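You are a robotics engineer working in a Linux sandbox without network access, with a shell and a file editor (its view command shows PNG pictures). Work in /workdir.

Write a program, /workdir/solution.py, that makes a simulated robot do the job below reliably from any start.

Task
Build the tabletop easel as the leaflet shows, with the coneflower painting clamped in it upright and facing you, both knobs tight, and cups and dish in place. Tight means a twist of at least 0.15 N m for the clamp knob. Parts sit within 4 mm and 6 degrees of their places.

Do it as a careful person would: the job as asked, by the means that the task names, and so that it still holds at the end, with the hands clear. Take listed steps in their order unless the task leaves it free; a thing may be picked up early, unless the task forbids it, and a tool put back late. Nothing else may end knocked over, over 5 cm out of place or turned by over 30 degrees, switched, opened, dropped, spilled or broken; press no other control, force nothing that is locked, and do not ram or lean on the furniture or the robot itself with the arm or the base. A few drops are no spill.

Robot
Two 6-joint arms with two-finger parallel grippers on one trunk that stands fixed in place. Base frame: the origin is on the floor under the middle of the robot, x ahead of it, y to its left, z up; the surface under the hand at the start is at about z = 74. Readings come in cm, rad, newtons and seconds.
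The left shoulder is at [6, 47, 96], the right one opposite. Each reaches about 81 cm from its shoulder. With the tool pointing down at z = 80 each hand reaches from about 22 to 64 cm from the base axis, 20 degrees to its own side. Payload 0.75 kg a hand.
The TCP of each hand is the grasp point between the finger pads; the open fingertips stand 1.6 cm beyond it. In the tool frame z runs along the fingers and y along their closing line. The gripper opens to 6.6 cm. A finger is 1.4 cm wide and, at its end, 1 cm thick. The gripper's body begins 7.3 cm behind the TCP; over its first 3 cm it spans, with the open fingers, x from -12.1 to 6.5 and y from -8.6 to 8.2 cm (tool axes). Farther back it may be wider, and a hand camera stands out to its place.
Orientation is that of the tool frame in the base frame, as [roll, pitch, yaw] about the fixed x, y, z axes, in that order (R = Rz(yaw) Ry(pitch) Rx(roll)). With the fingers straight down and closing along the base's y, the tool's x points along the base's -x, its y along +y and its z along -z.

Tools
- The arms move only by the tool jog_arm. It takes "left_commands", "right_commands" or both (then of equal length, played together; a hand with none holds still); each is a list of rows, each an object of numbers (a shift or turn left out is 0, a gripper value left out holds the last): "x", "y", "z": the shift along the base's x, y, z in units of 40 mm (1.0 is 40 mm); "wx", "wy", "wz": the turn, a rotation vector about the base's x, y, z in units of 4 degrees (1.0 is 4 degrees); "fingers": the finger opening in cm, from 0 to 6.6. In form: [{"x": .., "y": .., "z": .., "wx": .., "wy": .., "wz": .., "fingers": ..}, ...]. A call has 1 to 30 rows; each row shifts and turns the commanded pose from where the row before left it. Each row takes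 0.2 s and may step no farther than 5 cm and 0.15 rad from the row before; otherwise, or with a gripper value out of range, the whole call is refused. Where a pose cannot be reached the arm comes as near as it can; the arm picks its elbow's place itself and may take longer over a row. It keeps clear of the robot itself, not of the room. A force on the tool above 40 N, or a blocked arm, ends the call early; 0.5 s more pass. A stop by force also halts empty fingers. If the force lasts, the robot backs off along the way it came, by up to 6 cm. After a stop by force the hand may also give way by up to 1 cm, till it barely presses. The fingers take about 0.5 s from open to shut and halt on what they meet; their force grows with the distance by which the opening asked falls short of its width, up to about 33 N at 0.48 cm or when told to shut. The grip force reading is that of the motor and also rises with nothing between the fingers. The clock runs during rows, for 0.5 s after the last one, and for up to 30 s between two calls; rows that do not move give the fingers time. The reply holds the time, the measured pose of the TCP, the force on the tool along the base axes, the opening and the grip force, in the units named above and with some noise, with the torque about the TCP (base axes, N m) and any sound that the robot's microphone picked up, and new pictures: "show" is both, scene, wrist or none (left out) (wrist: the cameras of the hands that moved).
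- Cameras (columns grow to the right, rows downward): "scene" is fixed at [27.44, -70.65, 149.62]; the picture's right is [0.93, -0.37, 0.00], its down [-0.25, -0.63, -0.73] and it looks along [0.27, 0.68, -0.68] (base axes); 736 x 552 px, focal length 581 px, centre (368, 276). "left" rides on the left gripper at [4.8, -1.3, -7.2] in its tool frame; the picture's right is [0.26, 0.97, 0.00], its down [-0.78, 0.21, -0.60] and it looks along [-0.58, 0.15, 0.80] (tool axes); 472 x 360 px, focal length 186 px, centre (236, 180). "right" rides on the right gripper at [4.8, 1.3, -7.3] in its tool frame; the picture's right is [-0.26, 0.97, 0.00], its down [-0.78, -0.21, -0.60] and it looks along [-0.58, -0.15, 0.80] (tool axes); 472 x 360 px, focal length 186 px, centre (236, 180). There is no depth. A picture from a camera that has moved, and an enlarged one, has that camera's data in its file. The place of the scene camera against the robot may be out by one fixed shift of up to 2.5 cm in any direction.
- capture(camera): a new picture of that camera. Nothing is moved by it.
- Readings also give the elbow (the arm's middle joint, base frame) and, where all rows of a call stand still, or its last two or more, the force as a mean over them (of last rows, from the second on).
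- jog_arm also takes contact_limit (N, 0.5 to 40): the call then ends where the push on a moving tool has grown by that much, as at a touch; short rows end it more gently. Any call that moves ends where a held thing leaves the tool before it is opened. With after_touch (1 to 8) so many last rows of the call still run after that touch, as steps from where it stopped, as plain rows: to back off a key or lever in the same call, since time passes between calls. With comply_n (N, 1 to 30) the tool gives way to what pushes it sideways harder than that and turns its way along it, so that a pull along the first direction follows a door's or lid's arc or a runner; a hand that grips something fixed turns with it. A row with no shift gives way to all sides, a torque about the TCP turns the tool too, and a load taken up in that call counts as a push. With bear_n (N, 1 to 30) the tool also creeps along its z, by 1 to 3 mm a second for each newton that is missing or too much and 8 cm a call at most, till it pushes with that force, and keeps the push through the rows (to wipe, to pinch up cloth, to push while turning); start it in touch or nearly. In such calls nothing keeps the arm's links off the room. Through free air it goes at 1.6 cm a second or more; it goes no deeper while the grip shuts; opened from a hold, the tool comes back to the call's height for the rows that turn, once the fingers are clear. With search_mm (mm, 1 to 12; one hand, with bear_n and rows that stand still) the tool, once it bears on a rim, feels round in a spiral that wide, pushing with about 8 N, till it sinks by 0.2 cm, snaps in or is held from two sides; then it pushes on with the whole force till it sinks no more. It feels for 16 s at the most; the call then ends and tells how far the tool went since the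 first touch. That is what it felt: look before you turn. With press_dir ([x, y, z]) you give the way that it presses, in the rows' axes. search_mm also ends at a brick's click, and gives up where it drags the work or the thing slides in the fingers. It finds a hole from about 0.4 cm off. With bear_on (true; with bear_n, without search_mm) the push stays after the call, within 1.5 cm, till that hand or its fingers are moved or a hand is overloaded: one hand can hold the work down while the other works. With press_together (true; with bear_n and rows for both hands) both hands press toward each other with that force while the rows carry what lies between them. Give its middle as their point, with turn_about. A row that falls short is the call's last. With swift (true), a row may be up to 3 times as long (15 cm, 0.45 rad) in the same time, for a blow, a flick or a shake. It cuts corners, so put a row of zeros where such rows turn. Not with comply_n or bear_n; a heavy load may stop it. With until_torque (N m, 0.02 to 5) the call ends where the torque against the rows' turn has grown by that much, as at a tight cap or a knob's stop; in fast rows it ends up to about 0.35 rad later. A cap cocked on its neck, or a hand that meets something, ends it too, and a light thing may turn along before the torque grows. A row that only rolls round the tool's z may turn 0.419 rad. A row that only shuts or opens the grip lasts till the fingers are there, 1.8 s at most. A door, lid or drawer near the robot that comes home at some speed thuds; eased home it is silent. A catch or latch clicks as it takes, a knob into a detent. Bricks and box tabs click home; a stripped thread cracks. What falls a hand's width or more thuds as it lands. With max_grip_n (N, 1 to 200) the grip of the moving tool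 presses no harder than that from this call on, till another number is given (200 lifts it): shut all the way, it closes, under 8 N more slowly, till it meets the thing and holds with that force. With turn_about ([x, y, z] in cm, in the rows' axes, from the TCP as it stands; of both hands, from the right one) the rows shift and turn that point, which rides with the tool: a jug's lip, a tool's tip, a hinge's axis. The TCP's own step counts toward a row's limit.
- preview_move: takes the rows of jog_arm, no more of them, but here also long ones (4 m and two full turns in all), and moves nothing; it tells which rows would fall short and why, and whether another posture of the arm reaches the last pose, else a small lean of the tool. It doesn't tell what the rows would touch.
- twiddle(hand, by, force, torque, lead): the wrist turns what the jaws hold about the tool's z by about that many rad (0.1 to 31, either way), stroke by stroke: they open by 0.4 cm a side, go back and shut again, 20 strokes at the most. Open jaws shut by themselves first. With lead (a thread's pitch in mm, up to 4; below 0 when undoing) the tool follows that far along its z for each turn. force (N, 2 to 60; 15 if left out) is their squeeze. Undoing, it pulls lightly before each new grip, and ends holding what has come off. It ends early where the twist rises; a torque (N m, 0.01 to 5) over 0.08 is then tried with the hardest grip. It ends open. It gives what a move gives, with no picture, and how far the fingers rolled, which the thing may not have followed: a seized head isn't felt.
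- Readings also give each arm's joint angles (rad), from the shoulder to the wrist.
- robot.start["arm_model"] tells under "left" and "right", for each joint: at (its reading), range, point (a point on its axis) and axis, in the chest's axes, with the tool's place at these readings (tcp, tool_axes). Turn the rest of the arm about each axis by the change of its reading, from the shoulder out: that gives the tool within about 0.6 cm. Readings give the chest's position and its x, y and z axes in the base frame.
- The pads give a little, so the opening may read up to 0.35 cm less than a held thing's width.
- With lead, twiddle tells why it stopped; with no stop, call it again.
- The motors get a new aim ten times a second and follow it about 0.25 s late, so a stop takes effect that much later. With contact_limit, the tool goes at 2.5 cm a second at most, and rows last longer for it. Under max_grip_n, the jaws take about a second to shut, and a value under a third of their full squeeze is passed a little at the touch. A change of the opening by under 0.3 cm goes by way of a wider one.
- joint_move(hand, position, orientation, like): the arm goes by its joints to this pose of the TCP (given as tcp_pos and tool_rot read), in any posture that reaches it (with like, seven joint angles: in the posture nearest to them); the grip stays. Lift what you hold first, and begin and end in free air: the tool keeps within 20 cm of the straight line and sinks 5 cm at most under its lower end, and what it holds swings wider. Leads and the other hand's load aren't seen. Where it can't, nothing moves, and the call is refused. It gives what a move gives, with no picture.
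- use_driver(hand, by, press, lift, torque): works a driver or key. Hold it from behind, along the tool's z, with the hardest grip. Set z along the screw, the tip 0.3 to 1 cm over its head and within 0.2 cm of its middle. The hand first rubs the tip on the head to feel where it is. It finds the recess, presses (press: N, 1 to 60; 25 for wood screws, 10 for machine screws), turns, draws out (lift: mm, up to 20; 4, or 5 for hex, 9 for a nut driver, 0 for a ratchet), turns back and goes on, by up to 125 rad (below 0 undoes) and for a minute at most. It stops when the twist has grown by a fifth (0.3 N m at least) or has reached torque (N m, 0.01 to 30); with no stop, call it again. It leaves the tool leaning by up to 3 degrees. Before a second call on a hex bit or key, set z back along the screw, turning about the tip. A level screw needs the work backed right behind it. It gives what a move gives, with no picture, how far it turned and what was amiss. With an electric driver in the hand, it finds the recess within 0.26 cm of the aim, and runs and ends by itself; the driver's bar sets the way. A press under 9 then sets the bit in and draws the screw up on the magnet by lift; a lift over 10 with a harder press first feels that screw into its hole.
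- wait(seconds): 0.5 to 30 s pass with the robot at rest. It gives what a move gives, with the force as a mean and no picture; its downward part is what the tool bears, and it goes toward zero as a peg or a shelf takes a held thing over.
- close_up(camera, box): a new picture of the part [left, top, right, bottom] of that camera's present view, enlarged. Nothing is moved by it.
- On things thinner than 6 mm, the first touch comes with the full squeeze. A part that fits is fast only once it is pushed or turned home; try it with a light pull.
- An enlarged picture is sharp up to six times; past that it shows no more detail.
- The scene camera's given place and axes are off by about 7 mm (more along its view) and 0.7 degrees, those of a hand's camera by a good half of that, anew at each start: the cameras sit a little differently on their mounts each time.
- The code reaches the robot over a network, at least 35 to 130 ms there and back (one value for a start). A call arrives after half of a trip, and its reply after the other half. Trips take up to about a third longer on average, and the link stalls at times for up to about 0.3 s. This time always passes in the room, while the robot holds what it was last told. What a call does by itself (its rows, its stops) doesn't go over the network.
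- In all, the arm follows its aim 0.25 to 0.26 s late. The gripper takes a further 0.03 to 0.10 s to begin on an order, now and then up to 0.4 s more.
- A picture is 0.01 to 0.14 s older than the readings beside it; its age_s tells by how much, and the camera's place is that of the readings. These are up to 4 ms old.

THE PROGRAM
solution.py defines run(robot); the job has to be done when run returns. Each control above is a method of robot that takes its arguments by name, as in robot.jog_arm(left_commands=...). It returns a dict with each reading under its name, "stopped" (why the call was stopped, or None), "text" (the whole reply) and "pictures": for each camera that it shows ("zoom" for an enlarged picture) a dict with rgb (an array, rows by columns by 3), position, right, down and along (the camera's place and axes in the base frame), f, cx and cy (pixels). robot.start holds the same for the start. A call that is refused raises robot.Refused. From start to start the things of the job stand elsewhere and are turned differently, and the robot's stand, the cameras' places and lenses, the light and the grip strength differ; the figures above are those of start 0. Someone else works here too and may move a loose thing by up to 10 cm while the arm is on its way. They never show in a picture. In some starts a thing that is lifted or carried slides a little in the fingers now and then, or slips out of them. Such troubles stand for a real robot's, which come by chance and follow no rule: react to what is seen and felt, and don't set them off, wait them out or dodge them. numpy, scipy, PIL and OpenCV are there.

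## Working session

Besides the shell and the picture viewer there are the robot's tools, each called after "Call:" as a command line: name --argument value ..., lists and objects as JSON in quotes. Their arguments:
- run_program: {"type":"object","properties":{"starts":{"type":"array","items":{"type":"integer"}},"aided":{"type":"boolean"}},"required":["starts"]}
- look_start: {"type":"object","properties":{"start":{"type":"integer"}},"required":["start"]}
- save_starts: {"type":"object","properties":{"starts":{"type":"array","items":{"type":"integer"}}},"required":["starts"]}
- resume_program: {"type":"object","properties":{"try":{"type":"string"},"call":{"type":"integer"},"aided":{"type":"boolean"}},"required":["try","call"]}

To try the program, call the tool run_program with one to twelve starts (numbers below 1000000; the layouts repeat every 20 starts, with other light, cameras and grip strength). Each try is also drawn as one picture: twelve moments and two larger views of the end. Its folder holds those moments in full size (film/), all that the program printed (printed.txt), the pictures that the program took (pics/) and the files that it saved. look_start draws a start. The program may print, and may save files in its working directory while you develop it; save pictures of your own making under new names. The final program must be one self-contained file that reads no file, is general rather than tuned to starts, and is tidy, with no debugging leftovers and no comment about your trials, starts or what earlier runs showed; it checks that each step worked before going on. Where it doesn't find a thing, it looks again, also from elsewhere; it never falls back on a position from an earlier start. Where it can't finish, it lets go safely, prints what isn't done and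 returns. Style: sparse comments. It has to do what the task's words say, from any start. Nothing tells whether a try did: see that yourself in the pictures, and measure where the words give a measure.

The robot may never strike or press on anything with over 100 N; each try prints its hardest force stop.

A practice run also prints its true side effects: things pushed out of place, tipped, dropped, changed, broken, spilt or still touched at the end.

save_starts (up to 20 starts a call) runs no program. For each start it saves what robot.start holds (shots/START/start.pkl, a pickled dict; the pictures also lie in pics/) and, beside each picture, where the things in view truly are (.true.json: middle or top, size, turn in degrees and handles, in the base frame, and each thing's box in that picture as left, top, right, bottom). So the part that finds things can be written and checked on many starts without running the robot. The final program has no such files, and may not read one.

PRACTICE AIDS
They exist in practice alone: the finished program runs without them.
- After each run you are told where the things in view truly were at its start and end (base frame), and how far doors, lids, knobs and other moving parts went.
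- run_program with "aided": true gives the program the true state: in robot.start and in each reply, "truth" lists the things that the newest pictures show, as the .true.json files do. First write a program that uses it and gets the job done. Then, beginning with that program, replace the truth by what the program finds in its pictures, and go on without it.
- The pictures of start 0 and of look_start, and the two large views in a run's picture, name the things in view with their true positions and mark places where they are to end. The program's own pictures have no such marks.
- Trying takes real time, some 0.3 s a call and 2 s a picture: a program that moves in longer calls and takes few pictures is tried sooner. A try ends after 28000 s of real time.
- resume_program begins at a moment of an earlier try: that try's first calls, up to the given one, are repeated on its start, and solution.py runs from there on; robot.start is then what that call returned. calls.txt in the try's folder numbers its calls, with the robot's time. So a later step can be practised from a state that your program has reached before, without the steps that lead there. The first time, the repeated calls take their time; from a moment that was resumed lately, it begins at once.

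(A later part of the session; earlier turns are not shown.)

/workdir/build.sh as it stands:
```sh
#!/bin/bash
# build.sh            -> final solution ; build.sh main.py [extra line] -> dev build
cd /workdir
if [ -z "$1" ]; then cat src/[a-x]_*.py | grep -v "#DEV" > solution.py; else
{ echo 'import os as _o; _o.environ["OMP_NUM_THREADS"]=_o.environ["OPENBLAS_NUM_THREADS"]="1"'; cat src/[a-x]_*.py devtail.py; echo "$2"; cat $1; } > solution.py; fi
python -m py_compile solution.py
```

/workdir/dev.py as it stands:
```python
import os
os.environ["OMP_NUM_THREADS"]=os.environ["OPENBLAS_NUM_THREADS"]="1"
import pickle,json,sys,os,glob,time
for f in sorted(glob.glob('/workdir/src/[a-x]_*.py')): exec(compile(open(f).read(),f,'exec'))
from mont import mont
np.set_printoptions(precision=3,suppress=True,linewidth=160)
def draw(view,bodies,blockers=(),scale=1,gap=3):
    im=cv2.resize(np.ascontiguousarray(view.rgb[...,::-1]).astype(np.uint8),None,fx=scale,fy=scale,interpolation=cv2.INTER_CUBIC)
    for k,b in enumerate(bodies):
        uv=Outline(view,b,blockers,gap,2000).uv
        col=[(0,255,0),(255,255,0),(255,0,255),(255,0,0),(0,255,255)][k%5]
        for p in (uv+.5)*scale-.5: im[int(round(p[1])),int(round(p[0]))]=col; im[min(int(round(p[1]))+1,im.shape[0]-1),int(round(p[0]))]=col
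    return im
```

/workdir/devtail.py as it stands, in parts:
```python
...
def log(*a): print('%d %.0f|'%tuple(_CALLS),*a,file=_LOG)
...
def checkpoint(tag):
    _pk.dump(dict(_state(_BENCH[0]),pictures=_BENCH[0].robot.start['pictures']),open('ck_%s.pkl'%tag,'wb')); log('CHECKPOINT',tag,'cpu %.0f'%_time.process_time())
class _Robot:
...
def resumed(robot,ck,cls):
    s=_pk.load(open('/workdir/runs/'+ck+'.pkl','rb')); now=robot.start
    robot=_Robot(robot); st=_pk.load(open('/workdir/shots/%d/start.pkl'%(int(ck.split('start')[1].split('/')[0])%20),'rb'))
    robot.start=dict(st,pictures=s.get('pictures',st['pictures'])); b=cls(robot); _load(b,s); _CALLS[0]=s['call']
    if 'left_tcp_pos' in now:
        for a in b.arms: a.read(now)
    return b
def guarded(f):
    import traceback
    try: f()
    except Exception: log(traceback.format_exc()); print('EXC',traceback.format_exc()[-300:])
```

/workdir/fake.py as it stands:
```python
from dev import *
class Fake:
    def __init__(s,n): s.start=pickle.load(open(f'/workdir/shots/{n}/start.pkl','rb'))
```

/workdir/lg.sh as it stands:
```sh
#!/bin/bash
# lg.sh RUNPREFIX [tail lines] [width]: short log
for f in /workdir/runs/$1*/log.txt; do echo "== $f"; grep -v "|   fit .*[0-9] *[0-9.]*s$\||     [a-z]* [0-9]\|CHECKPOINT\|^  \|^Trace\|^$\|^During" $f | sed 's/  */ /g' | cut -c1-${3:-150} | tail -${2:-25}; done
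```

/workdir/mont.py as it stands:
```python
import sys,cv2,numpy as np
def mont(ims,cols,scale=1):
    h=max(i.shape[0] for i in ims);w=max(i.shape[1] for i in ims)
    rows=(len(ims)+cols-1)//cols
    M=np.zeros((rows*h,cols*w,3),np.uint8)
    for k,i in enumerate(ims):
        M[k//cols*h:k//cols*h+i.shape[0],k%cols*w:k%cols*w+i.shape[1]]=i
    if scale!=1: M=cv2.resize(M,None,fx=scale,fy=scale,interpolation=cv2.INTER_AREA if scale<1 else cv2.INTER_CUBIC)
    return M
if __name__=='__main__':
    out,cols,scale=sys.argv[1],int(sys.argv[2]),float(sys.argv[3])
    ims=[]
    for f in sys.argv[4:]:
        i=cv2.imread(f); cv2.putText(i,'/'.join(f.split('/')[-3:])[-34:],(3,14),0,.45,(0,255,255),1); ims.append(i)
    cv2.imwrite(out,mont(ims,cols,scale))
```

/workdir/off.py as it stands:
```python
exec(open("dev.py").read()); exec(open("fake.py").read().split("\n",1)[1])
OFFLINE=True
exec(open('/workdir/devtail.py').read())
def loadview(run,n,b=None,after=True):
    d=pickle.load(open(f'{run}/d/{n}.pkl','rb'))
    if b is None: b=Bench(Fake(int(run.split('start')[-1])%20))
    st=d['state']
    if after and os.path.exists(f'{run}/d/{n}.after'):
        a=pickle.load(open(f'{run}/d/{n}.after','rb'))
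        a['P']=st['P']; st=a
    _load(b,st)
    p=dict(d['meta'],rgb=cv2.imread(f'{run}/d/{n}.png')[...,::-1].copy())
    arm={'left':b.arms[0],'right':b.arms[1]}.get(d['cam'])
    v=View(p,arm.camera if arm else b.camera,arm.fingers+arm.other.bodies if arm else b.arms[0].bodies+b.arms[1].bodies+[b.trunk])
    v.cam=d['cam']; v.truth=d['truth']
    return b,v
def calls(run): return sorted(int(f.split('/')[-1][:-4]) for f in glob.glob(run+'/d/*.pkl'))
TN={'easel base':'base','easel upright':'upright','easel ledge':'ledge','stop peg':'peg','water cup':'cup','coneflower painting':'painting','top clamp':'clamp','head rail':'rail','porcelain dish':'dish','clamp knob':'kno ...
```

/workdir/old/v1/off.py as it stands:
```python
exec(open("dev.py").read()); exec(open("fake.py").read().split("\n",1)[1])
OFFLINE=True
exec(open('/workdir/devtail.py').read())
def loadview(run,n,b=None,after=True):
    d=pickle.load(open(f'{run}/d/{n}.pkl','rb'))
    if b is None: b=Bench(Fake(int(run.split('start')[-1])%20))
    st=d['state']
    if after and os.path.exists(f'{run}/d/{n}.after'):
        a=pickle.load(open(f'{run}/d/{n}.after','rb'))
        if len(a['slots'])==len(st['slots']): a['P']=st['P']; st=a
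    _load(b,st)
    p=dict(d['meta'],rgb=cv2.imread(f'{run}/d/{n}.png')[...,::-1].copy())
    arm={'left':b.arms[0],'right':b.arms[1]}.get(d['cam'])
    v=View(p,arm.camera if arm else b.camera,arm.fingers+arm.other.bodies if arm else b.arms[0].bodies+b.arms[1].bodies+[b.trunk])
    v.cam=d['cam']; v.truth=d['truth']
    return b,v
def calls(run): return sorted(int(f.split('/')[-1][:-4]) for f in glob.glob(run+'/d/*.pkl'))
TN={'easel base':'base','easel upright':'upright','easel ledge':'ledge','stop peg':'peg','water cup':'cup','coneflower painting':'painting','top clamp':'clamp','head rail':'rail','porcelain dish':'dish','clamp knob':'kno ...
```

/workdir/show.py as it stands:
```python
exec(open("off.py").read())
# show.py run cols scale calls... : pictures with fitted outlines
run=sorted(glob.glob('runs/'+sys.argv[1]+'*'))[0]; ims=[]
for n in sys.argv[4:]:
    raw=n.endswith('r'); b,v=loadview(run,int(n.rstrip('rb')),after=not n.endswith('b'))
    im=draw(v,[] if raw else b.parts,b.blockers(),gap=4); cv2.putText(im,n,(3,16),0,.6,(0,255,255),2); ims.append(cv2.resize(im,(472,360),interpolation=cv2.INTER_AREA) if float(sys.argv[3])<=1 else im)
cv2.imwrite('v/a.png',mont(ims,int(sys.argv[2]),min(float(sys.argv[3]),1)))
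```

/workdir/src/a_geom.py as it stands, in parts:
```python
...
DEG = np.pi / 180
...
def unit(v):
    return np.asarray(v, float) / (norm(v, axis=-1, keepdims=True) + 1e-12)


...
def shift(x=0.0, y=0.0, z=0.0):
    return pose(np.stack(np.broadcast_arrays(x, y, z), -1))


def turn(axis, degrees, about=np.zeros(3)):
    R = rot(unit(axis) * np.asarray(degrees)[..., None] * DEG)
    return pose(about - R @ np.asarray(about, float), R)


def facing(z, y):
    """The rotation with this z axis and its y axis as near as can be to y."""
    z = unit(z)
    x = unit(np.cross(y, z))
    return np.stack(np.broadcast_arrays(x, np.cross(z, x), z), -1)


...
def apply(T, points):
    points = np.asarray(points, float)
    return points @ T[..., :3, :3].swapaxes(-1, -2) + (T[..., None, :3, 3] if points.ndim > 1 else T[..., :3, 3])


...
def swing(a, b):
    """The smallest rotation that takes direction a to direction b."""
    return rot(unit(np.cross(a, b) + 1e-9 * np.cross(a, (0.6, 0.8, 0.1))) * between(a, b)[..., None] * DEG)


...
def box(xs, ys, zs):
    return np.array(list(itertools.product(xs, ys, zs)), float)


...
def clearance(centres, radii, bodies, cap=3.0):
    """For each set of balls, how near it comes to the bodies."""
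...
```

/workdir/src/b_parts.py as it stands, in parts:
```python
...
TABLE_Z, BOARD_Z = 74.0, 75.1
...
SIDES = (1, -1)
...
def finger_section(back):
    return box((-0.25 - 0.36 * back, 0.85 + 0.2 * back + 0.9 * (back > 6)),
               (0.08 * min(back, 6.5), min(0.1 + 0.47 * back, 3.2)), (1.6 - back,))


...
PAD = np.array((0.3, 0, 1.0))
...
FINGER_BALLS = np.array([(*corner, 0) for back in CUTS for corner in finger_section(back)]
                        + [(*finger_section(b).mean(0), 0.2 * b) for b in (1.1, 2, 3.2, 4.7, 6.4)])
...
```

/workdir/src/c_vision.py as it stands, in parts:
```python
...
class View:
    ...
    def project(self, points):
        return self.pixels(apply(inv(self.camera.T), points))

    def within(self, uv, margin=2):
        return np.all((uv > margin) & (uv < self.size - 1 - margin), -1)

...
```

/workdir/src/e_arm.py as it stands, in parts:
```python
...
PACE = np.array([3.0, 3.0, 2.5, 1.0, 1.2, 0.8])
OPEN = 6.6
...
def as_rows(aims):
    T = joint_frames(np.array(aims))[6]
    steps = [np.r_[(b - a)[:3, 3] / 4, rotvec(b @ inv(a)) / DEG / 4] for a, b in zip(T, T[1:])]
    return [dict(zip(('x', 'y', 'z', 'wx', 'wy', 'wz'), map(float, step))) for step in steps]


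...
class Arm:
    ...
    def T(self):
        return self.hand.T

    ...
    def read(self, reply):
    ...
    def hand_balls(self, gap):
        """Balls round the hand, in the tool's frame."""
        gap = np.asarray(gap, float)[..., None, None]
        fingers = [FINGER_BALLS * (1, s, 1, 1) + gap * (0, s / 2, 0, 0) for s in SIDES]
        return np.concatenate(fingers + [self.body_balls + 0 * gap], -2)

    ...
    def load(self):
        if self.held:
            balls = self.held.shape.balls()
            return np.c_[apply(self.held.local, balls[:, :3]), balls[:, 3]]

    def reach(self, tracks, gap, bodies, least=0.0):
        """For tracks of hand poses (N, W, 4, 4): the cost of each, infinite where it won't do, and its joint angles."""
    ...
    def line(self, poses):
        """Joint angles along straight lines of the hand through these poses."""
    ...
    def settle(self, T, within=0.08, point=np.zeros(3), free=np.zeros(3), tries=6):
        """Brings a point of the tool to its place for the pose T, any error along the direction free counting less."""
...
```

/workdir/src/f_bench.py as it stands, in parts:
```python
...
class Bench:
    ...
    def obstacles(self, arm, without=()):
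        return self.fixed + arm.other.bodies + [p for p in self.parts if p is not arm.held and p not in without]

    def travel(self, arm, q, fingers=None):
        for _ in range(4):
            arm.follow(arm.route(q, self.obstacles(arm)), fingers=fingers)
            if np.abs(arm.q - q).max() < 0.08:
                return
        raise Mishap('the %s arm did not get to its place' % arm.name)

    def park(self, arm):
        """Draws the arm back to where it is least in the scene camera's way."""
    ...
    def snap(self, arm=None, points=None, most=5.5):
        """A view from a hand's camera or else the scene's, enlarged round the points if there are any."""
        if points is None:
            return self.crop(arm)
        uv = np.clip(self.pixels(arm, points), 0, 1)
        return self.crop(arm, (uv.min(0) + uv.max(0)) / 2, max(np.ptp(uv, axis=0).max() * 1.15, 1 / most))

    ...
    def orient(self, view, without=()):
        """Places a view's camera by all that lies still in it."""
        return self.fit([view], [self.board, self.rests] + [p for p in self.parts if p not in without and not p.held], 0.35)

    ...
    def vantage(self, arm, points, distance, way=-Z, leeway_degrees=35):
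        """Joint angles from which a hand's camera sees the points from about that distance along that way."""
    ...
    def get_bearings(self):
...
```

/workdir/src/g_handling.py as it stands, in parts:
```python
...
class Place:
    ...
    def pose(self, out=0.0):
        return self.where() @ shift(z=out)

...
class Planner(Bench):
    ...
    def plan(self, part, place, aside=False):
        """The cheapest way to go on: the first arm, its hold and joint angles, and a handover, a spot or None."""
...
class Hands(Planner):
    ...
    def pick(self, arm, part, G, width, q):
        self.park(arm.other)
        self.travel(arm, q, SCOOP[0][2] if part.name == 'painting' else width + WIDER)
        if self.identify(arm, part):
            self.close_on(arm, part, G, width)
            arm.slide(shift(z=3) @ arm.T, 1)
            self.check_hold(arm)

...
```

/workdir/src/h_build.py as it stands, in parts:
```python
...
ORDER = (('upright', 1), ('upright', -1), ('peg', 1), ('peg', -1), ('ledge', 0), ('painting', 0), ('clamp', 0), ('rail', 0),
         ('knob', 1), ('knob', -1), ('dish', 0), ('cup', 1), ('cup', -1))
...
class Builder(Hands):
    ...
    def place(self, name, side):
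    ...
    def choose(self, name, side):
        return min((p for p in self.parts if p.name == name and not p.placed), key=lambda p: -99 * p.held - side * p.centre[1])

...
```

View /workdir/v/a.png

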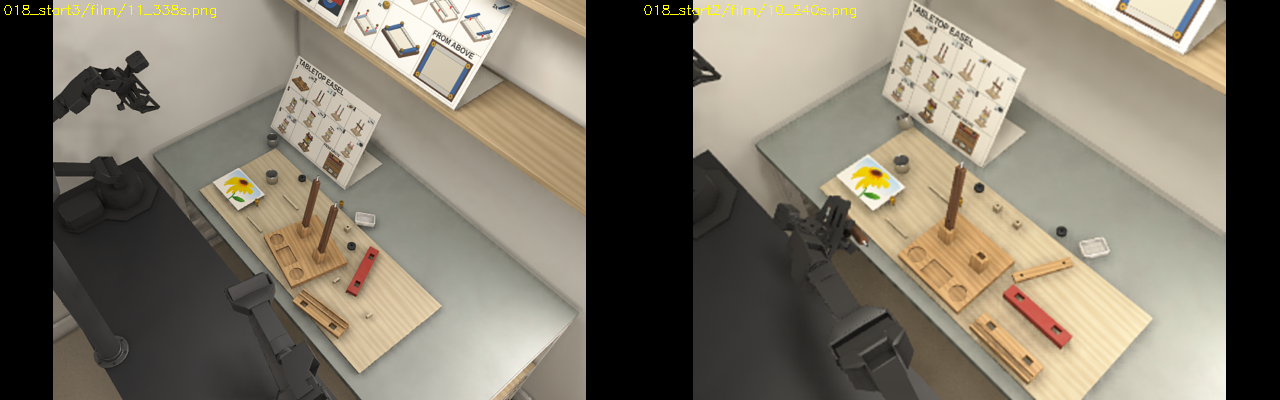

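```bash
cd /workdir && cat > ed.py <<'EOF'
def sub(f,a,b,n=1):
    f='/workdir/src/'+[x for x in __import__('os').listdir('/workdir/src') if x.startswith(f)][0]
    s=open(f).read(); assert s.count(a)>=1,(f,a); open(f,'w').write(s.replace(a,b) if n==0 else s.replace(a,b,n))
def cut(f,a,z,b):
    """replace from a up to (not incl.) z"""
    f='/workdir/src/'+[x for x in __import__('os').listdir('/workdir/src') if x.startswith(f)][0]
    s=open(f).read(); i=s.index(a); j=len(s) if z is None else s.index(z,i+1); open(f,'w').write(s[:i]+b+s[j:])
EOF
python - <<'EOF'
from ed import *
sub('e',"""    return [dict(zip(('x', 'y', 'z', 'wx', 'wy', 'wz'), map(float, step))) for step in steps]""",
"""    shares = [int(max(norm(step[:3]) / 1.2, norm(step[3:]) / 2.1)) + 1 for step in steps]
    return [dict(zip(('x', 'y', 'z', 'wx', 'wy', 'wz'), map(float, step / n))) for step, n in zip(steps, shares) for _ in range(n)]""")
EOF
cat > exp5.py <<'EOF'
def probe(b,arm,slant,gap,spot):
    R=turn(X,slant-90)[:3,:3]@facing(-Z,Y) if 1 else 0
    P=apply(b.board.T,spot)
    tip=np.array((0.3,0,1.6)); T=pose(P,R)@pose(-tip)
    fb=arm.hand_balls(gap); low=apply(T,fb[:len(FINGER_BALLS)*2,:3])[:,2].min(); T=shift(z=BOARD_Z-low)@T
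    c,q=arm.reach((shift(z=np.array([4.,1]))@T)[None],gap,b.obstacles(arm),0)
    if c[0]==np.inf: log('no reach',slant); return
    b.travel(arm,q[0,0],gap); b.orient(b.snap(arm)); arm.settle(shift(z=2)@T,0.15)
    for dz in (1.2,0.8,0.5,0.2,-0.1,-0.4,-0.7):
        arm.slide(shift(z=dz)@T,0.5,pressing=True)
        log('PROBE slant',slant,'aim',dz,'low %.2f'%(apply(arm.T,arm.hand_balls(arm.gap)[:len(FINGER_BALLS)*2,:3])[:,2].min()-BOARD_Z),arm.force,'gap',arm.gap)
    b.orient(b.snap(arm)); b.snap(None,apply(arm.T,tip+box(*[(-3,3)]*3)))
    log('PROBE after look low %.2f'%(apply(arm.T,arm.hand_balls(arm.gap)[:len(FINGER_BALLS)*2,:3])[:,2].min()-BOARD_Z))
    arm.slide(shift(z=4)@T); arm.target=None
def job(b):
    b.get_bearings(); checkpoint('seen'); b.base.placed=True
    arm=b.arms[0]; p=b.kit[3]
    grid=box(np.arange(-3,13,1.),np.arange(26,40,1.),(0,)); W=apply(b.board.T,grid)
    room=clearance(W[:,None]+np.array([(0,0,1),(0,3,2),(0,6,3),(0,9,3)]),1,b.parts+[b.rests],6); spot=grid[np.argmax(room)]
    for slant in (90,65,42): probe(b,arm,slant,2.8,spot)
    for name,side in ORDER[:5]:
        r=b.choose(name,side); r.real=r.local; r.local=b.place(name,side).pose(); r.placed=True
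    a,G,w,q,then=b.plan(p,b.place('painting',0))
    for r in b.kit:
        if hasattr(r,'real'): r.local=r.real; r.placed=False
    sl=arm.slide; gr=arm.grip
    def shot():
        pts=apply(arm.T,PAD+box(*[(-2,2)]*3)); b.snap(arm,pts); b.snap(None,pts); log('SHOT',_CALLS[0]-1,arm.gap,arm.force)
    def slide(*a,**k): sl(*a,**k); shot()
    def grip(*a,**k): gr(*a,**k); shot()
    arm.slide=slide; arm.grip=grip
    b.pick(arm,p,G,w,q)
def run(robot):
    robot=_Robot(robot); b=Builder(robot); guarded(lambda:job(b))
EOF
./build.sh exp5.py
```

```text
(no output)
```

Call:
run_program --starts '[6,12]'

```text
start 6: the program ran to its end; ended at 190 s after 117 calls; force stops 0; side effects: none; picture: runs/019_start6/film.png
truly, at the start (base frame, cm): easel base middle [39.9, 9.0, 78.3], turned -90.0 degrees; easel upright middle [43.7, 28.9, 76.6], turned -90.0 degrees; stop peg middle [53.1, 5.9, 76.8], turned -71.0 degrees; water cup middle [49.3, 43.8, 76.9], turned -92.0 degrees; easel upright middle [43.7, 23.9, 76.6], turned -90.0 degrees; stop peg middle [59.7, -20.7, 76.8], turned 62.0 degrees; water cup middle [63.8, 26.9, 76.4], turned -53.0 degrees; easel ledge middle [31.9, -14.0, 76.2], turned 89.0 degrees; coneflower painting middle [39.5, 41.7, 76.7], turned -90.0 degrees; top clamp middle [40.1, -21.2, 76.5], turned -80.0 degrees; head rail middle [52.4, -13.7, 75.7], turned 24.0 degrees; porcelain dish middle [58.2, -1.2, 76.0], turned -158.0 degrees; clamp knob middle [61.1, 20.4, 75.9], turned -36.0 degrees; clamp knob middle [66.9, 9.0, 74.8], turned -90.0 degrees; easel board middle [45.5, 9.0, 75.6], turned -90.0 degrees
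truly, at the end (base frame, cm): easel base middle [39.9, 9.0, 78.3], turned -90.0 degrees; easel upright middle [43.7, 28.9, 76.6], turned -90.0 degrees; stop peg middle [53.1, 5.9, 76.8], turned -71.0 degrees; water cup middle [49.3, 43.8, 76.9], turned -92.0 degrees; easel upright middle [43.7, 23.9, 76.6], turned -90.0 degrees; stop peg middle [59.7, -20.7, 76.8], turned 62.0 degrees; water cup middle [63.8, 26.9, 76.4], turned -53.0 degrees; easel ledge middle [32.0, -14.0, 76.2], turned 89.0 degrees; coneflower painting middle [39.2, 38.6, 76.7], turned -90.0 degrees; top clamp middle [40.1, -21.2, 76.5], turned -80.0 degrees; head rail middle [52.4, -13.7, 75.7], turned 24.0 degrees; porcelain dish middle [58.2, -1.2, 76.0], turned -158.0 degrees; clamp knob middle [61.1, 20.4, 75.9], turned -36.0 degrees; clamp knob middle [66.9, 9.0, 74.8], turned -90.0 degrees; tabletop easel leaflet middle [78.7, 47.0, 87.3], turned -92.0 degrees; easel board middle [45.5, 9.0, 75.6], turned -90.0 degrees
EXC p,G,w,q)
    ~~~~~~^^^^^^^^^^^^^
  File "solution.py", line 1731, in pick
    self.close_on(arm, part, G, width)
    ~~~~~~~~~~~~~^^^^^^^^^^^^^^^^^^^^^
  File "solution.py", line 1712, in close_on
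    raise Mishap('the %s was not gripped' % part.name)
<run_path>.Mishap: the painting was not gripped

start 12: the program ran to its end; ended at 174 s after 100 calls; force stops 1, the hardest at 41 N; side effects: te board is still touched; picture: runs/019_start12/film.png
truly, at the start (base frame, cm): easel base middle [39.9, -1.0, 78.3], turned -90.0 degrees; easel upright middle [43.7, 18.9, 76.6], turned -90.0 degrees; stop peg middle [56.5, 5.8, 76.8], turned -60.0 degrees; water cup middle [51.3, 45.0, 75.8], turned -64.0 degrees; easel upright middle [43.7, 13.9, 76.6], turned -90.0 degrees; stop peg middle [52.5, 2.5, 76.8], turned -19.0 degrees; water cup middle [61.1, 26.1, 76.9], turned -93.0 degrees; easel ledge middle [32.4, -24.5, 76.2], turned -90.0 degrees; coneflower painting middle [39.5, 31.7, 76.7], turned -90.0 degrees; top clamp middle [43.1, -28.4, 76.6], turned -100.0 degrees; head rail middle [49.5, -24.5, 75.7], turned -90.0 degrees; porcelain dish middle [64.4, -17.9, 74.9], turned 92.0 degrees; clamp knob middle [55.4, -20.9, 75.9], turned -92.0 degrees; clamp knob middle [63.2, -29.1, 75.0], turned -152.0 degrees; easel board middle [45.5, -1.0, 75.6], turned -90.0 degrees
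truly, at the end (base frame, cm): easel base middle [39.9, -1.0, 78.3], turned -90.0 degrees; easel upright middle [43.7, 18.9, 76.6], turned -90.0 degrees; stop peg middle [56.5, 5.8, 76.8], turned -60.0 degrees; water cup middle [51.3, 45.0, 75.8], turned -64.0 degrees; easel upright middle [43.7, 13.9, 76.6], turned -90.0 degrees; stop peg middle [52.5, 2.5, 76.8], turned -19.0 degrees; water cup middle [61.1, 26.1, 76.9], turned -93.0 degrees; easel ledge middle [32.5, -24.5, 76.2], turned -90.0 degrees; coneflower painting middle [39.5, 31.7, 76.7], turned -90.0 degrees; top clamp middle [43.1, -28.4, 76.6], turned -100.0 degrees; head rail middle [49.5, -24.5, 75.7], turned -90.0 degrees; porcelain dish middle [64.4, -17.9, 74.9], turned 92.0 degrees; clamp knob middle [55.4, -20.9, 75.9], turned -92.0 degrees; clamp knob middle [63.2, -29.1, 75.0], turned -152.0 degrees; tabletop easel leaflet middle [78.6, 35.9, 87.3], turned -84.0 degrees; easel board middle [45.5, -1.0, 75.6], turned -90.0 degrees
EXC *limits)
    ~~~~~~~~~^^^^^^^^^^^^^^^^^^^^^^
  File "solution.py", line 1112, in send
    raise Mishap(reply['stopped'])
<run_path>.Mishap: stopped in row 4 (left hand): the force on the tool passed its limit at 41 N (the readings are from after the stop); the commanded pose is now the measured one
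```

```bash
cd /workdir && ./lg.sh 019_start6 45 110; ./lg.sh 019_start12 45 110 | grep -v "aim [10]\.[258]"
```

```text
== /workdir/runs/019_start6/log.txt
44 112| PROBE slant 90 aim 1.2 low 1.34 [-4.7 -0.5 3.1] gap 2.82
45 114| PROBE slant 90 aim 0.8 low 0.74 [-7.5 -1. 3.9] gap 2.82
46 115| PROBE slant 90 aim 0.5 low 0.57 [-1.1 0. 3.4] gap 2.82
47 117| PROBE slant 90 aim 0.2 low 0.15 [-5.3 0. 4. ] gap 2.82
48 118| PROBE slant 90 aim -0.1 low 0.05 [-2.9 0.2 5.7] gap 2.82
49 120| PROBE slant 90 aim -0.4 low 0.04 [-13. 0.1 10.1] gap 2.8
50 121| PROBE slant 90 aim -0.7 low 0.03 [-9.5 -1. 15.2] gap 2.8
52 121| PROBE after look low 0.00
58 131| PROBE slant 65 aim 1.2 low 1.21 [-14.4 -2.7 3.4] gap 2.8
59 133| PROBE slant 65 aim 0.8 low 0.81 [-3.8 -0.8 3. ] gap 2.8
60 134| PROBE slant 65 aim 0.5 low 0.62 [1.9 1.2 3.9] gap 2.8
61 136| PROBE slant 65 aim 0.2 low 0.39 [4.3 1.9 5.5] gap 2.74
62 137| PROBE slant 65 aim -0.1 low 0.36 [4.6 2.4 9.4] gap 2.72
63 139| PROBE slant 65 aim -0.4 low 0.34 [-1.2 1.4 13.9] gap 2.71
64 140| PROBE slant 65 aim -0.7 low 0.34 [-3. 1.4 15.3] gap 2.66
66 140| PROBE after look low 0.33
72 150| PROBE slant 42 aim 1.2 low 1.20 [-3. -0.5 2. ] gap 2.82
73 152| PROBE slant 42 aim 0.8 low 0.80 [-14.7 -5. 4.7] gap 2.82
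74 153| PROBE slant 42 aim 0.5 low 0.65 [-9.8 -2.6 4.9] gap 2.78
75 155| PROBE slant 42 aim 0.2 low 0.63 [-11.6 -2.5 9.1] gap 2.73
76 156| PROBE slant 42 aim -0.1 low 0.61 [-17. -4. 11.4] gap 2.66
77 158| PROBE slant 42 aim -0.4 low 0.58 [-18.8 -3.5 14.2] gap 2.65
78 159| PROBE slant 42 aim -0.7 low 0.60 [-21.5 -3.1 18. ] gap 2.58
80 159| PROBE after look low 0.61
81 162| PLAN painting [('3.8', 'l', 'NoneType'), ('inf', 'r', 'NoneType')]
88 168| SHOT 87 2.81 [3.1 2.4 3.1]
93 171| SHOT 92 2.59 [ 6.4 8.7 14.5]
96 176| closing, off by [ 0.01 0.18 -0.83]
99 177| SHOT 98 2.81 [ 7.2 15. 8. ]
102 180| SHOT 101 1.79 [-6.4 -3. 3.4]
105 182| SHOT 104 1.79 [-3.9 -1.1 3.5]
108 184| SHOT 107 0.72 [-3.8 -2.2 -1. ]
111 186| SHOT 110 0.0 [-4.3 -2.6 -0.9]
111 186| gap 0.00 for 0.40
114 187| SHOT 113 1.98 [-4.2 -2.3 -0.8]
117 190| SHOT 116 1.98 [-8.4 -6.3 4.4]
117 190| Traceback (most recent call last):
<run_path>.Mishap: the painting was not gripped
== /workdir/runs/019_start12/log.txt
53 117| PROBE slant 90 aim -0.1 low 0.04 [-1.5 1. 7.9] gap 2.8
54 119| PROBE slant 90 aim -0.4 low 0.03 [-4.1 3.4 13.1] gap 2.8
55 120| PROBE slant 90 aim -0.7 low 0.01 [-0.6 0.7 17.8] gap 2.8
57 120| PROBE after look low 0.02
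67 136| PROBE slant 65 aim -0.1 low 0.44 [-7.4 3.5 9.6] gap 2.81
68 138| PROBE slant 65 aim -0.4 low 0.42 [-12.3 5.5 14.5] gap 2.82
69 139| PROBE slant 65 aim -0.7 low 0.42 [-15.4 6.3 18.5] gap 2.76
71 139| PROBE after look low 0.40
80 154| PROBE slant 42 aim -0.1 low 0.70 [-7.6 4.8 14.1] gap 2.71
81 156| PROBE slant 42 aim -0.4 low 0.69 [-14.9 5.2 19. ] gap 2.64
82 157| PROBE slant 42 aim -0.7 low 0.64 [-18.4 6.8 22.5] gap 2.62
84 157| PROBE after look low 0.66
85 160| PLAN painting [('3.9', 'l', 'NoneType'), ('inf', 'r', 'NoneType')]
92 166| SHOT 91 2.79 [1.8 1.3 2.8]
98 171| SHOT 97 2.68 [-6. 8.5 18.5]
100 174| STOP stopped in row 4 (left hand): the force on the tool passed its limit at 41 N (the readings are f
100 174| Traceback (most recent call last):
<run_path>.Mishap: stopped in row 4 (left hand): the force on the tool passed its limit at 41 N (the readings 
```

```bash
cd /workdir && python show.py 019_start6 3 1 80r 88r 93r 99r 102r 108r
```

```text
(no output)
```

View /workdir/v/a.png

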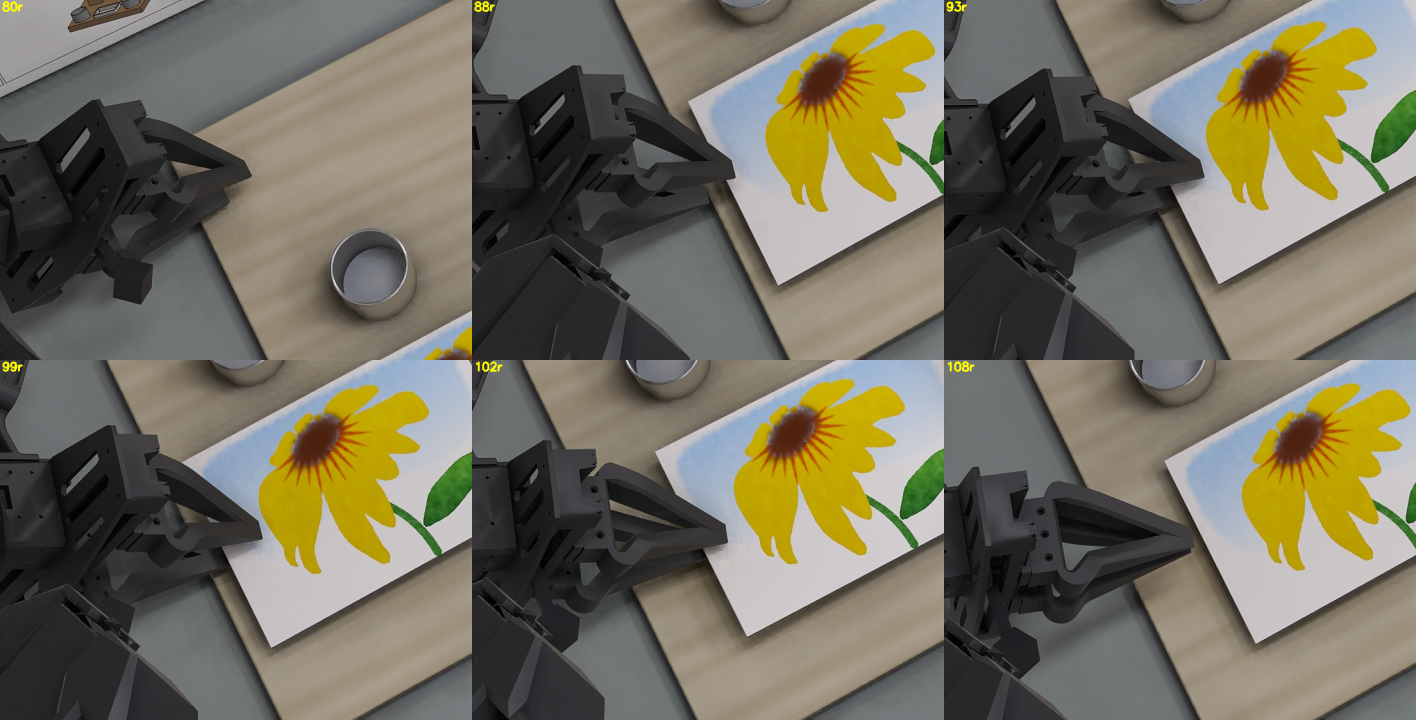

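```bash
cd /workdir && python - <<'EOF'
from ed import *
sub('b',"min(0.1 + 0.47 * back, 3.2))","min(0.97 + 0.33 * back, 3.2))")
EOF
cat > t24.py <<'EOF'
exec(open("off.py").read())
ims=[]
for run,n in [a.split(':') for a in sys.argv[1:]]:
    b,v=loadview('runs/'+run,int(n)); im=np.ascontiguousarray(v.rgb[...,::-1]**1.0*1.7).clip(0,255).astype(np.uint8)
    for arm in b.arms:
      for body in [arm.hand]+arm.fingers:
        for s in body.shape.solids:
            for a,c,*_ in s.edges:
                if apply(inv(v.camera.T)@body.T,[a,c])[:,2].min()<3: continue
                uv=v.project(apply(body.T,[a,c])).round().astype(int); cv2.line(im,tuple(uv[0].tolist()),tuple(uv[1].tolist()),(0,255,0) if body is arm.hand else (0,200,255),1)
    cv2.putText(im,'%s gap %.1f %.1f'%(n,b.arms[0].gap,b.arms[1].gap),(3,16),0,.6,(0,0,255),2); ims.append(cv2.resize(im,(736,552)))
cv2.imwrite('v/a.png',mont(ims,2,1))
EOF
cat > t25.py <<'EOF'
exec(open("off.py").read())
# wide wrist views that show the other hand
for run in sorted(glob.glob('runs/018_start1[56]')+glob.glob('runs/018_start3')):
  for n in calls(run):
    d=pickle.load(open(f'{run}/d/{n}.pkl','rb'))
    if n<60: continue
    b,v=loadview(run,n)
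    for arm in b.arms:
        if v.camera is arm.camera: continue
        P=apply(arm.T,box((0,),(-8.6,8.6),(-8,0))); uv=v.project(P); loc=apply(inv(v.camera.T),P)
        if v.within(uv).all() and loc[:,2].min()>3: print(run,n,v.cam,arm.name,'gap %.1f'%arm.gap,'px %.0f'%np.ptp(uv,axis=0).max(),'view',apply(inv(arm.T),v.camera.T[:3,3]).round(0))
EOF
python t25.py | awk '$8>150' | head -20
```

```text
runs/018_start15 90 scene left gap 2.8 px 383 view [-83. -91. -85.]
runs/018_start15 100 scene left gap 3.6 px 371 view [  -2.  100. -129.]
runs/018_start15 108 scene left gap 1.9 px 366 view [  -4.  101. -129.]
runs/018_start15 110 scene left gap 1.9 px 290 view [ 37. 142.  47.]
runs/018_start15 114 scene left gap 1.9 px 288 view [ 37. 142.  47.]
runs/018_start15 116 scene left gap 1.9 px 288 view [ 37. 142.  47.]
runs/018_start15 128 scene right gap 1.3 px 381 view [  -4.  -93. -107.]
runs/018_start15 147 scene right gap 2.2 px 406 view [   0.  -90. -108.]
runs/018_start15 168 scene right gap 1.2 px 412 view [   3.   90. -122.]
runs/018_start15 175 scene right gap 1.2 px 400 view [   4.   88. -124.]
runs/018_start15 183 scene right gap 1.2 px 401 view [   5.   89. -124.]
runs/018_start15 192 scene right gap 2.1 px 412 view [   2.   90. -120.]
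runs/018_start15 197 scene right gap 3.0 px 483 view [  39.  -20. -145.]
runs/018_start15 200 scene right gap 3.0 px 460 view [  36.  -35. -147.]
runs/018_start15 208 scene right gap 1.3 px 454 view [  39.  -37. -147.]
runs/018_start15 212 scene right gap 1.3 px 469 view [  36.   78. -118.]
runs/018_start15 243 scene right gap 6.6 px 514 view [  79.   25. -110.]
runs/018_start15 248 scene right gap 5.0 px 511 view [  79.   23. -110.]
runs/018_start15 251 scene right gap 5.0 px 401 view [  20.  -94. -119.]
runs/018_start15 254 scene right gap 5.0 px 401 view [  20.  -94. -119.]
```

```bash
cd /workdir && cat > exp6.py <<'EOF'
def job(b):
    L,R=b.arms
    T=pose((36,2,102),facing((0,-1,0),(0,0,1)))
    best=None
    for T in (pose((34,4,100),facing((0.3,-1,0),(0,0,s))) for s in SIDES):
        c,q=L.reach(T[None,None],OPEN,b.obstacles(L),1)
        if c[0]==np.inf: continue
        b.travel(L,q[0,0],OPEN)
        mid=apply(L.T,(0,0,-7)); way=L.T[:3,0]*np.sign(L.T[0,0])
        b.travel(R,b.vantage(R,mid,24,unit(way+(0,.5,0)),30))
        for gap in (OPEN,3,0):
            L.grip(gap); b.snap(R,apply(L.T,box((0,),(-10,10),(-16,2)))); log('PIC',_CALLS[0],apply(inv(L.T),R.camera.T[:3,3]))
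        b.park(R); b.park(L)
def run(robot):
    b=resumed(robot,'018_start16/ck_seen',Builder); guarded(lambda:job(b))
EOF
./build.sh exp6.py
```

```text
(no output)
```

Call:
resume_program --try "018_start16" --call 41

```text
start 16: the program ran to its end; ended at 175 s after 25 calls; force stops 0; side effects: none; picture: runs/020_start16/film.png
truly, at the start (base frame, cm): easel base middle [38.0, -2.9, 78.3], turned -91.0 degrees; easel upright middle [42.1, 17.0, 76.6], turned -91.0 degrees; stop peg middle [46.3, 27.2, 76.8], turned 65.0 degrees; water cup middle [60.6, 44.4, 75.8], turned 166.0 degrees; easel upright middle [42.0, 12.0, 76.6], turned -91.0 degrees; stop peg middle [59.6, 17.9, 76.8], turned 48.0 degrees; water cup middle [58.1, 25.4, 76.9], turned 82.0 degrees; easel ledge middle [31.6, -31.9, 76.2], turned 90.0 degrees; coneflower painting middle [38.0, 29.8, 76.7], turned -91.0 degrees; top clamp middle [40.3, -26.4, 76.7], turned -91.0 degrees; head rail middle [56.0, -17.4, 75.7], turned -173.0 degrees; porcelain dish middle [62.9, -29.7, 75.5], turned 171.0 degrees; clamp knob middle [58.4, 1.2, 75.9], turned 159.0 degrees; clamp knob middle [61.1, -6.0, 75.2], turned -69.0 degrees; easel board middle [43.6, -2.9, 75.6], turned -91.0 degrees
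truly, at the end (base frame, cm): easel base middle [38.0, -2.9, 78.3], turned -91.0 degrees; easel upright middle [42.1, 17.0, 76.6], turned -91.0 degrees; stop peg middle [46.3, 27.2, 76.8], turned 65.0 degrees; water cup middle [60.6, 44.4, 75.8], turned 166.0 degrees; easel upright middle [42.0, 12.0, 76.6], turned -91.0 degrees; stop peg middle [59.6, 17.9, 76.8], turned 48.0 degrees; water cup middle [58.1, 25.4, 76.9], turned 82.0 degrees; easel ledge middle [31.6, -31.9, 76.2], turned 90.0 degrees; coneflower painting middle [38.0, 29.8, 76.7], turned -91.0 degrees; top clamp middle [40.3, -26.4, 76.7], turned -91.0 degrees; head rail middle [56.0, -17.4, 75.7], turned -173.0 degrees; porcelain dish middle [62.9, -29.7, 75.5], turned 171.0 degrees; clamp knob middle [58.4, 1.2, 75.9], turned 159.0 degrees; clamp knob middle [61.1, -6.0, 75.2], turned -69.0 degrees
```

```bash
cd /workdir && ./lg.sh 020
```

```text
== /workdir/runs/020_start16/log.txt
47 120| PIC 47 [-19.43 1.07 2.95]
49 121| PIC 49 [-19.43 0.97 2.94]
51 122| PIC 51 [-19.42 0.99 2.93]
59 157| PIC 59 [18.24 0.91 5.12]
61 158| PIC 61 [18.28 0.75 5.07]
63 159| PIC 63 [18.28 0.76 5.05]
```

```bash
cd /workdir && python t24.py 020_start16:47 020_start16:51 020_start16:59 020_start16:63
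```

```text
(no output)
```

View /workdir/v/a.png

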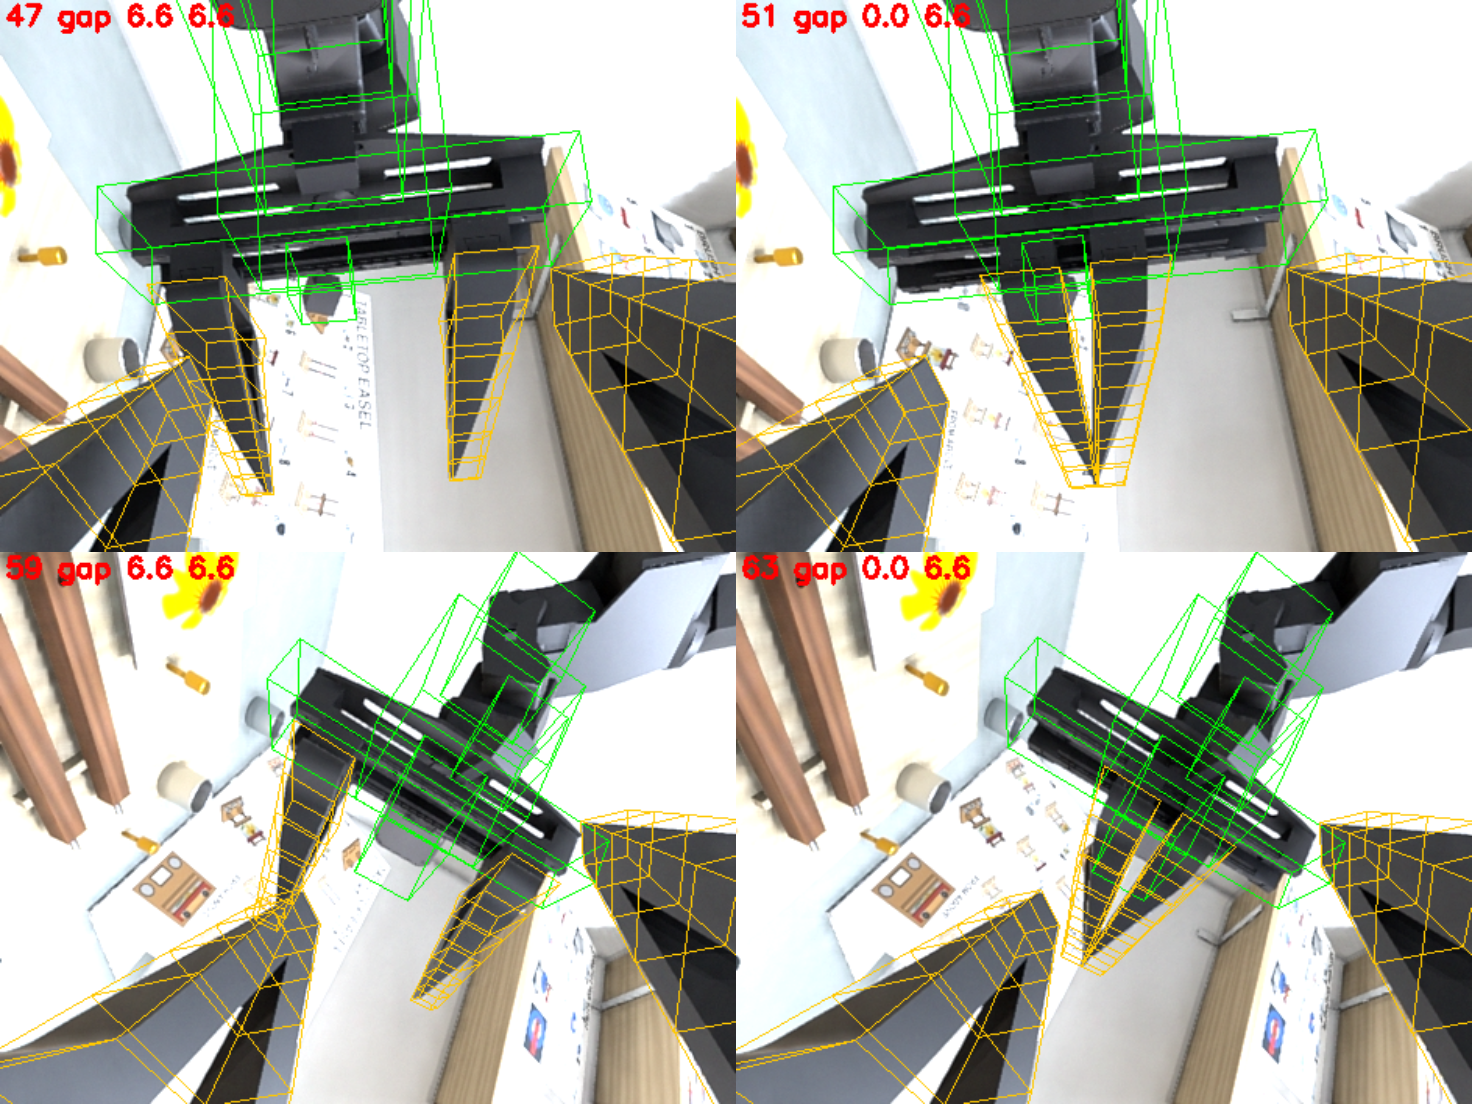

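```bash
cd /workdir && cat > exp6.py <<'EOF'
def probe(b,arm,down,gap):
    down=unit(down)
    R=(turn(Z,np.arange(0,360,15))@pose(R=swing(down,-Z)))[:,:3,:3]
    fb=arm.hand_balls(gap); low=(fb[:,:3]@down+fb[:,3]).max()
    P=apply(b.board.T,box((-8,0,8),(-52,-58,-64),(0,))); P[:,2]=TABLE_Z+low
    T=pose(P[:,None],R[None]).reshape(-1,4,4)
    c,q=arm.reach(shift(z=np.array([3.,1,-2.5]))@T[:,None],gap,[x for x in b.obstacles(arm) if x.name!='room'],1)
    c=c+0.3*np.nan_to_num(norm((q[:,0]-arm.q)*PACE,axis=1))
    i=c.argmin()
    if c[i]==np.inf: log('no reach',down); return
    T=T[i]; b.travel(arm,q[i,0],gap); arm.settle(shift(z=1.5)@T,0.15)
    for dz in np.arange(1,-4,-.35):
        arm.slide(shift(z=dz)@T,0.5,pressing=True)
        if arm.T[2,3]-T[2,3]-dz>0.55: break
    b.orient(b.snap(arm)); d=-arm.T[2,:3]
    log('PROBE',d,'gap %.2f'%arm.gap,'h %.2f'%(arm.T[2,3]-TABLE_Z),'model %.2f'%((fb[:,:3]@d+fb[:,3]).max()),arm.force)
    arm.slide(shift(z=4)@T); arm.target=None
def job(b):
    arm=b.arms[1]
    for s in SIDES:
        for slant,gap in ((35,2.8),(27,2.8),(15,2.8),(15,6.6),(27,6.6),(0,2.8)):
            try: probe(b,arm,(0,s*np.cos(slant*DEG),np.sin(slant*DEG)),gap)
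            except Mishap as e: log(e)
    for s,slant in ((1,75),(1,60),(1,45),(1,30),(-1,75),(-1,60),(-1,45)):
        try: probe(b,arm,(s*np.cos(slant*DEG),0,np.sin(slant*DEG)),2.8)
        except Mishap as e: log(e)
    b.park(arm)
def run(robot):
    b=resumed(robot,'018_start16/ck_seen',Builder); guarded(lambda:job(b))
EOF
./build.sh exp6.py
```

```text
(no output)
```

Call:
resume_program --try "018_start16" --call 41

```text
start 16: the program ran to its end; ended at 519 s after 246 calls; force stops 0; side effects: none; picture: runs/021_start16/film.png
truly, at the start (base frame, cm): easel base middle [38.0, -2.9, 78.3], turned -91.0 degrees; easel upright middle [42.1, 17.0, 76.6], turned -91.0 degrees; stop peg middle [46.3, 27.2, 76.8], turned 65.0 degrees; water cup middle [60.6, 44.4, 75.8], turned 166.0 degrees; easel upright middle [42.0, 12.0, 76.6], turned -91.0 degrees; stop peg middle [59.6, 17.9, 76.8], turned 48.0 degrees; water cup middle [58.1, 25.4, 76.9], turned 82.0 degrees; easel ledge middle [31.6, -31.9, 76.2], turned 90.0 degrees; coneflower painting middle [38.0, 29.8, 76.7], turned -91.0 degrees; top clamp middle [40.3, -26.4, 76.7], turned -91.0 degrees; head rail middle [56.0, -17.4, 75.7], turned -173.0 degrees; porcelain dish middle [62.9, -29.7, 75.5], turned 171.0 degrees; clamp knob middle [58.4, 1.2, 75.9], turned 159.0 degrees; clamp knob middle [61.1, -6.0, 75.2], turned -69.0 degrees; easel board middle [43.6, -2.9, 75.6], turned -91.0 degrees
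truly, at the end (base frame, cm): easel base middle [38.0, -2.9, 78.3], turned -91.0 degrees; easel upright middle [42.1, 17.0, 76.6], turned -91.0 degrees; stop peg middle [46.3, 27.2, 76.8], turned 65.0 degrees; water cup middle [60.6, 44.4, 75.8], turned 166.0 degrees; easel upright middle [42.0, 12.0, 76.6], turned -91.0 degrees; stop peg middle [59.6, 17.9, 76.8], turned 48.0 degrees; water cup middle [58.1, 25.4, 76.9], turned 82.0 degrees; easel ledge middle [31.6, -31.9, 76.2], turned 90.0 degrees; coneflower painting middle [38.0, 29.8, 76.7], turned -91.0 degrees; top clamp middle [40.3, -26.4, 76.7], turned -91.0 degrees; head rail middle [56.0, -17.4, 75.7], turned -173.0 degrees; porcelain dish middle [62.9, -29.7, 75.5], turned 171.0 degrees; clamp knob middle [58.4, 1.2, 75.9], turned 159.0 degrees; clamp knob middle [61.1, -6.0, 75.2], turned -69.0 degrees
```

```bash
cd /workdir && ./lg.sh 021
```

```text
== /workdir/runs/021_start16/log.txt
53 123| PROBE [-0.01 0.82 0.57] gap 2.50 h 2.87 model 3.47 [-11.3 6.1 28.7]
69 149| PROBE [-0. 0.9 0.44] gap 2.58 h 2.84 model 5.00 [-7.7 6.5 20.6]
89 182| PROBE [0. 0.97 0.26] gap 2.68 h 3.15 model 6.89 [-3.8 4.9 12.9]
104 206| PROBE [0. 0.97 0.25] gap 6.39 h 4.96 model 7.01 [-6.9 8.5 19.3]
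115 224| PROBE [0.01 0.9 0.44] gap 6.33 h 4.53 model 4.98 [-7.5 5. 21.3]
129 247| PROBE [ 0.02 1. -0.01] gap 2.81 h 8.41 model 9.21 [-7.1 6.6 23.3]
141 271| PROBE [ 0. -0.83 0.56] gap 2.55 h 2.85 model 3.52 [-9.9 4.6 21.3]
155 294| PROBE [-0. -0.89 0.46] gap 2.80 h 3.60 model 4.81 [-4.2 4.1 17.2]
168 315| PROBE [-0.02 -0.97 0.25] gap 2.80 h 6.30 model 7.03 [-7. 6.2 28.5]
180 334| PROBE [-0.02 -0.97 0.26] gap 6.64 h 6.24 model 6.98 [-7.7 6.6 31.5]
195 358| PROBE [-0. -0.89 0.45] gap 6.31 h 4.51 model 4.94 [-9. 1. 25.4]
206 376| PROBE [-0.02 -1. -0.01] gap 2.78 h 8.89 model 9.23 [-5.8 4.1 33.2]
216 395| PROBE [0.26 0.01 0.96] gap 2.95 h 1.85 model 1.79 [-11.4 4.1 24.2]
227 413| PROBE [0.51 0. 0.86] gap 2.88 h 1.85 model 1.82 [-13.5 6.5 25.8]
237 430| PROBE [0.71 0. 0.7 ] gap 2.84 h 1.71 model 1.73 [-14.7 2.3 22.1]
249 449| PROBE [ 0.87 -0.02 0.5 ] gap 2.80 h 1.49 model 2.42 [-10.9 4.9 20.1]
258 467| PROBE [-0.26 0. 0.97] gap 2.88 h 1.82 model 1.62 [-6.2 4.7 19.5]
268 483| PROBE [-0.51 0. 0.86] gap 2.90 h 1.81 model 1.51 [-6.8 4.4 20. ]
285 510| PROBE [-0.71 -0. 0.7 ] gap 2.90 h 1.68 model 3.75 [-14.9 6.4 28.2]
```

```bash
cd /workdir && cat > t26.py <<'EOF'
exec(open("off.py").read())
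for n,s in ((69,1),(89,1),(104,1),(129,1),(155,-1),(168,-1),(180,-1),(206,-1)):
    b,v=loadview('runs/021_start16',n); a=b.arms[1]; print(n,apply(inv(b.board.T)@a.T,[(0,0,0),(0,8.5*s,-9)]).round(1).tolist(),a.q)
EOF
python t26.py; python mont.py v/a.png 2 1 runs/021_start16/film/0[3478]*
```

```text
69 [[-8.1, -64.2, 1.7], [-16.5, -72.6, -1.9]] [-1.09  0.77  2.    1.11  1.28  1.94]
89 [[-7.9, -64.1, 2.0], [-15.7, -71.9, -3.8]] [-1.12  0.88  1.94  1.16  1.45  1.89]
104 [[-8.1, -64.1, 3.9], [-15.7, -71.8, -2.1]] [-1.13  0.83  1.96  1.15  1.48  1.91]
129 [[0.2, -58.1, 7.3], [-6.2, -64.3, -1.2]] [-0.86  0.87  1.95  1.48  1.62  1.92]
155 [[-7.8, -58.2, 2.5], [-11.0, -69.7, -0.9]] [-0.89  0.78  1.87  0.81  1.44 -1.17]
168 [[-7.9, -52.1, 5.2], [-10.9, -62.5, -0.8]] [-0.81  0.77  2.01  0.96  1.54 -1.24]
180 [[-7.7, -52.1, 5.1], [-10.7, -62.5, -0.8]] [-0.81  0.77  2.    0.96  1.54 -1.24]
206 [[-7.9, -52.1, 7.8], [-12.5, -59.8, -0.8]] [-0.9   0.82  2.13  1.18  1.67 -1.37]
```

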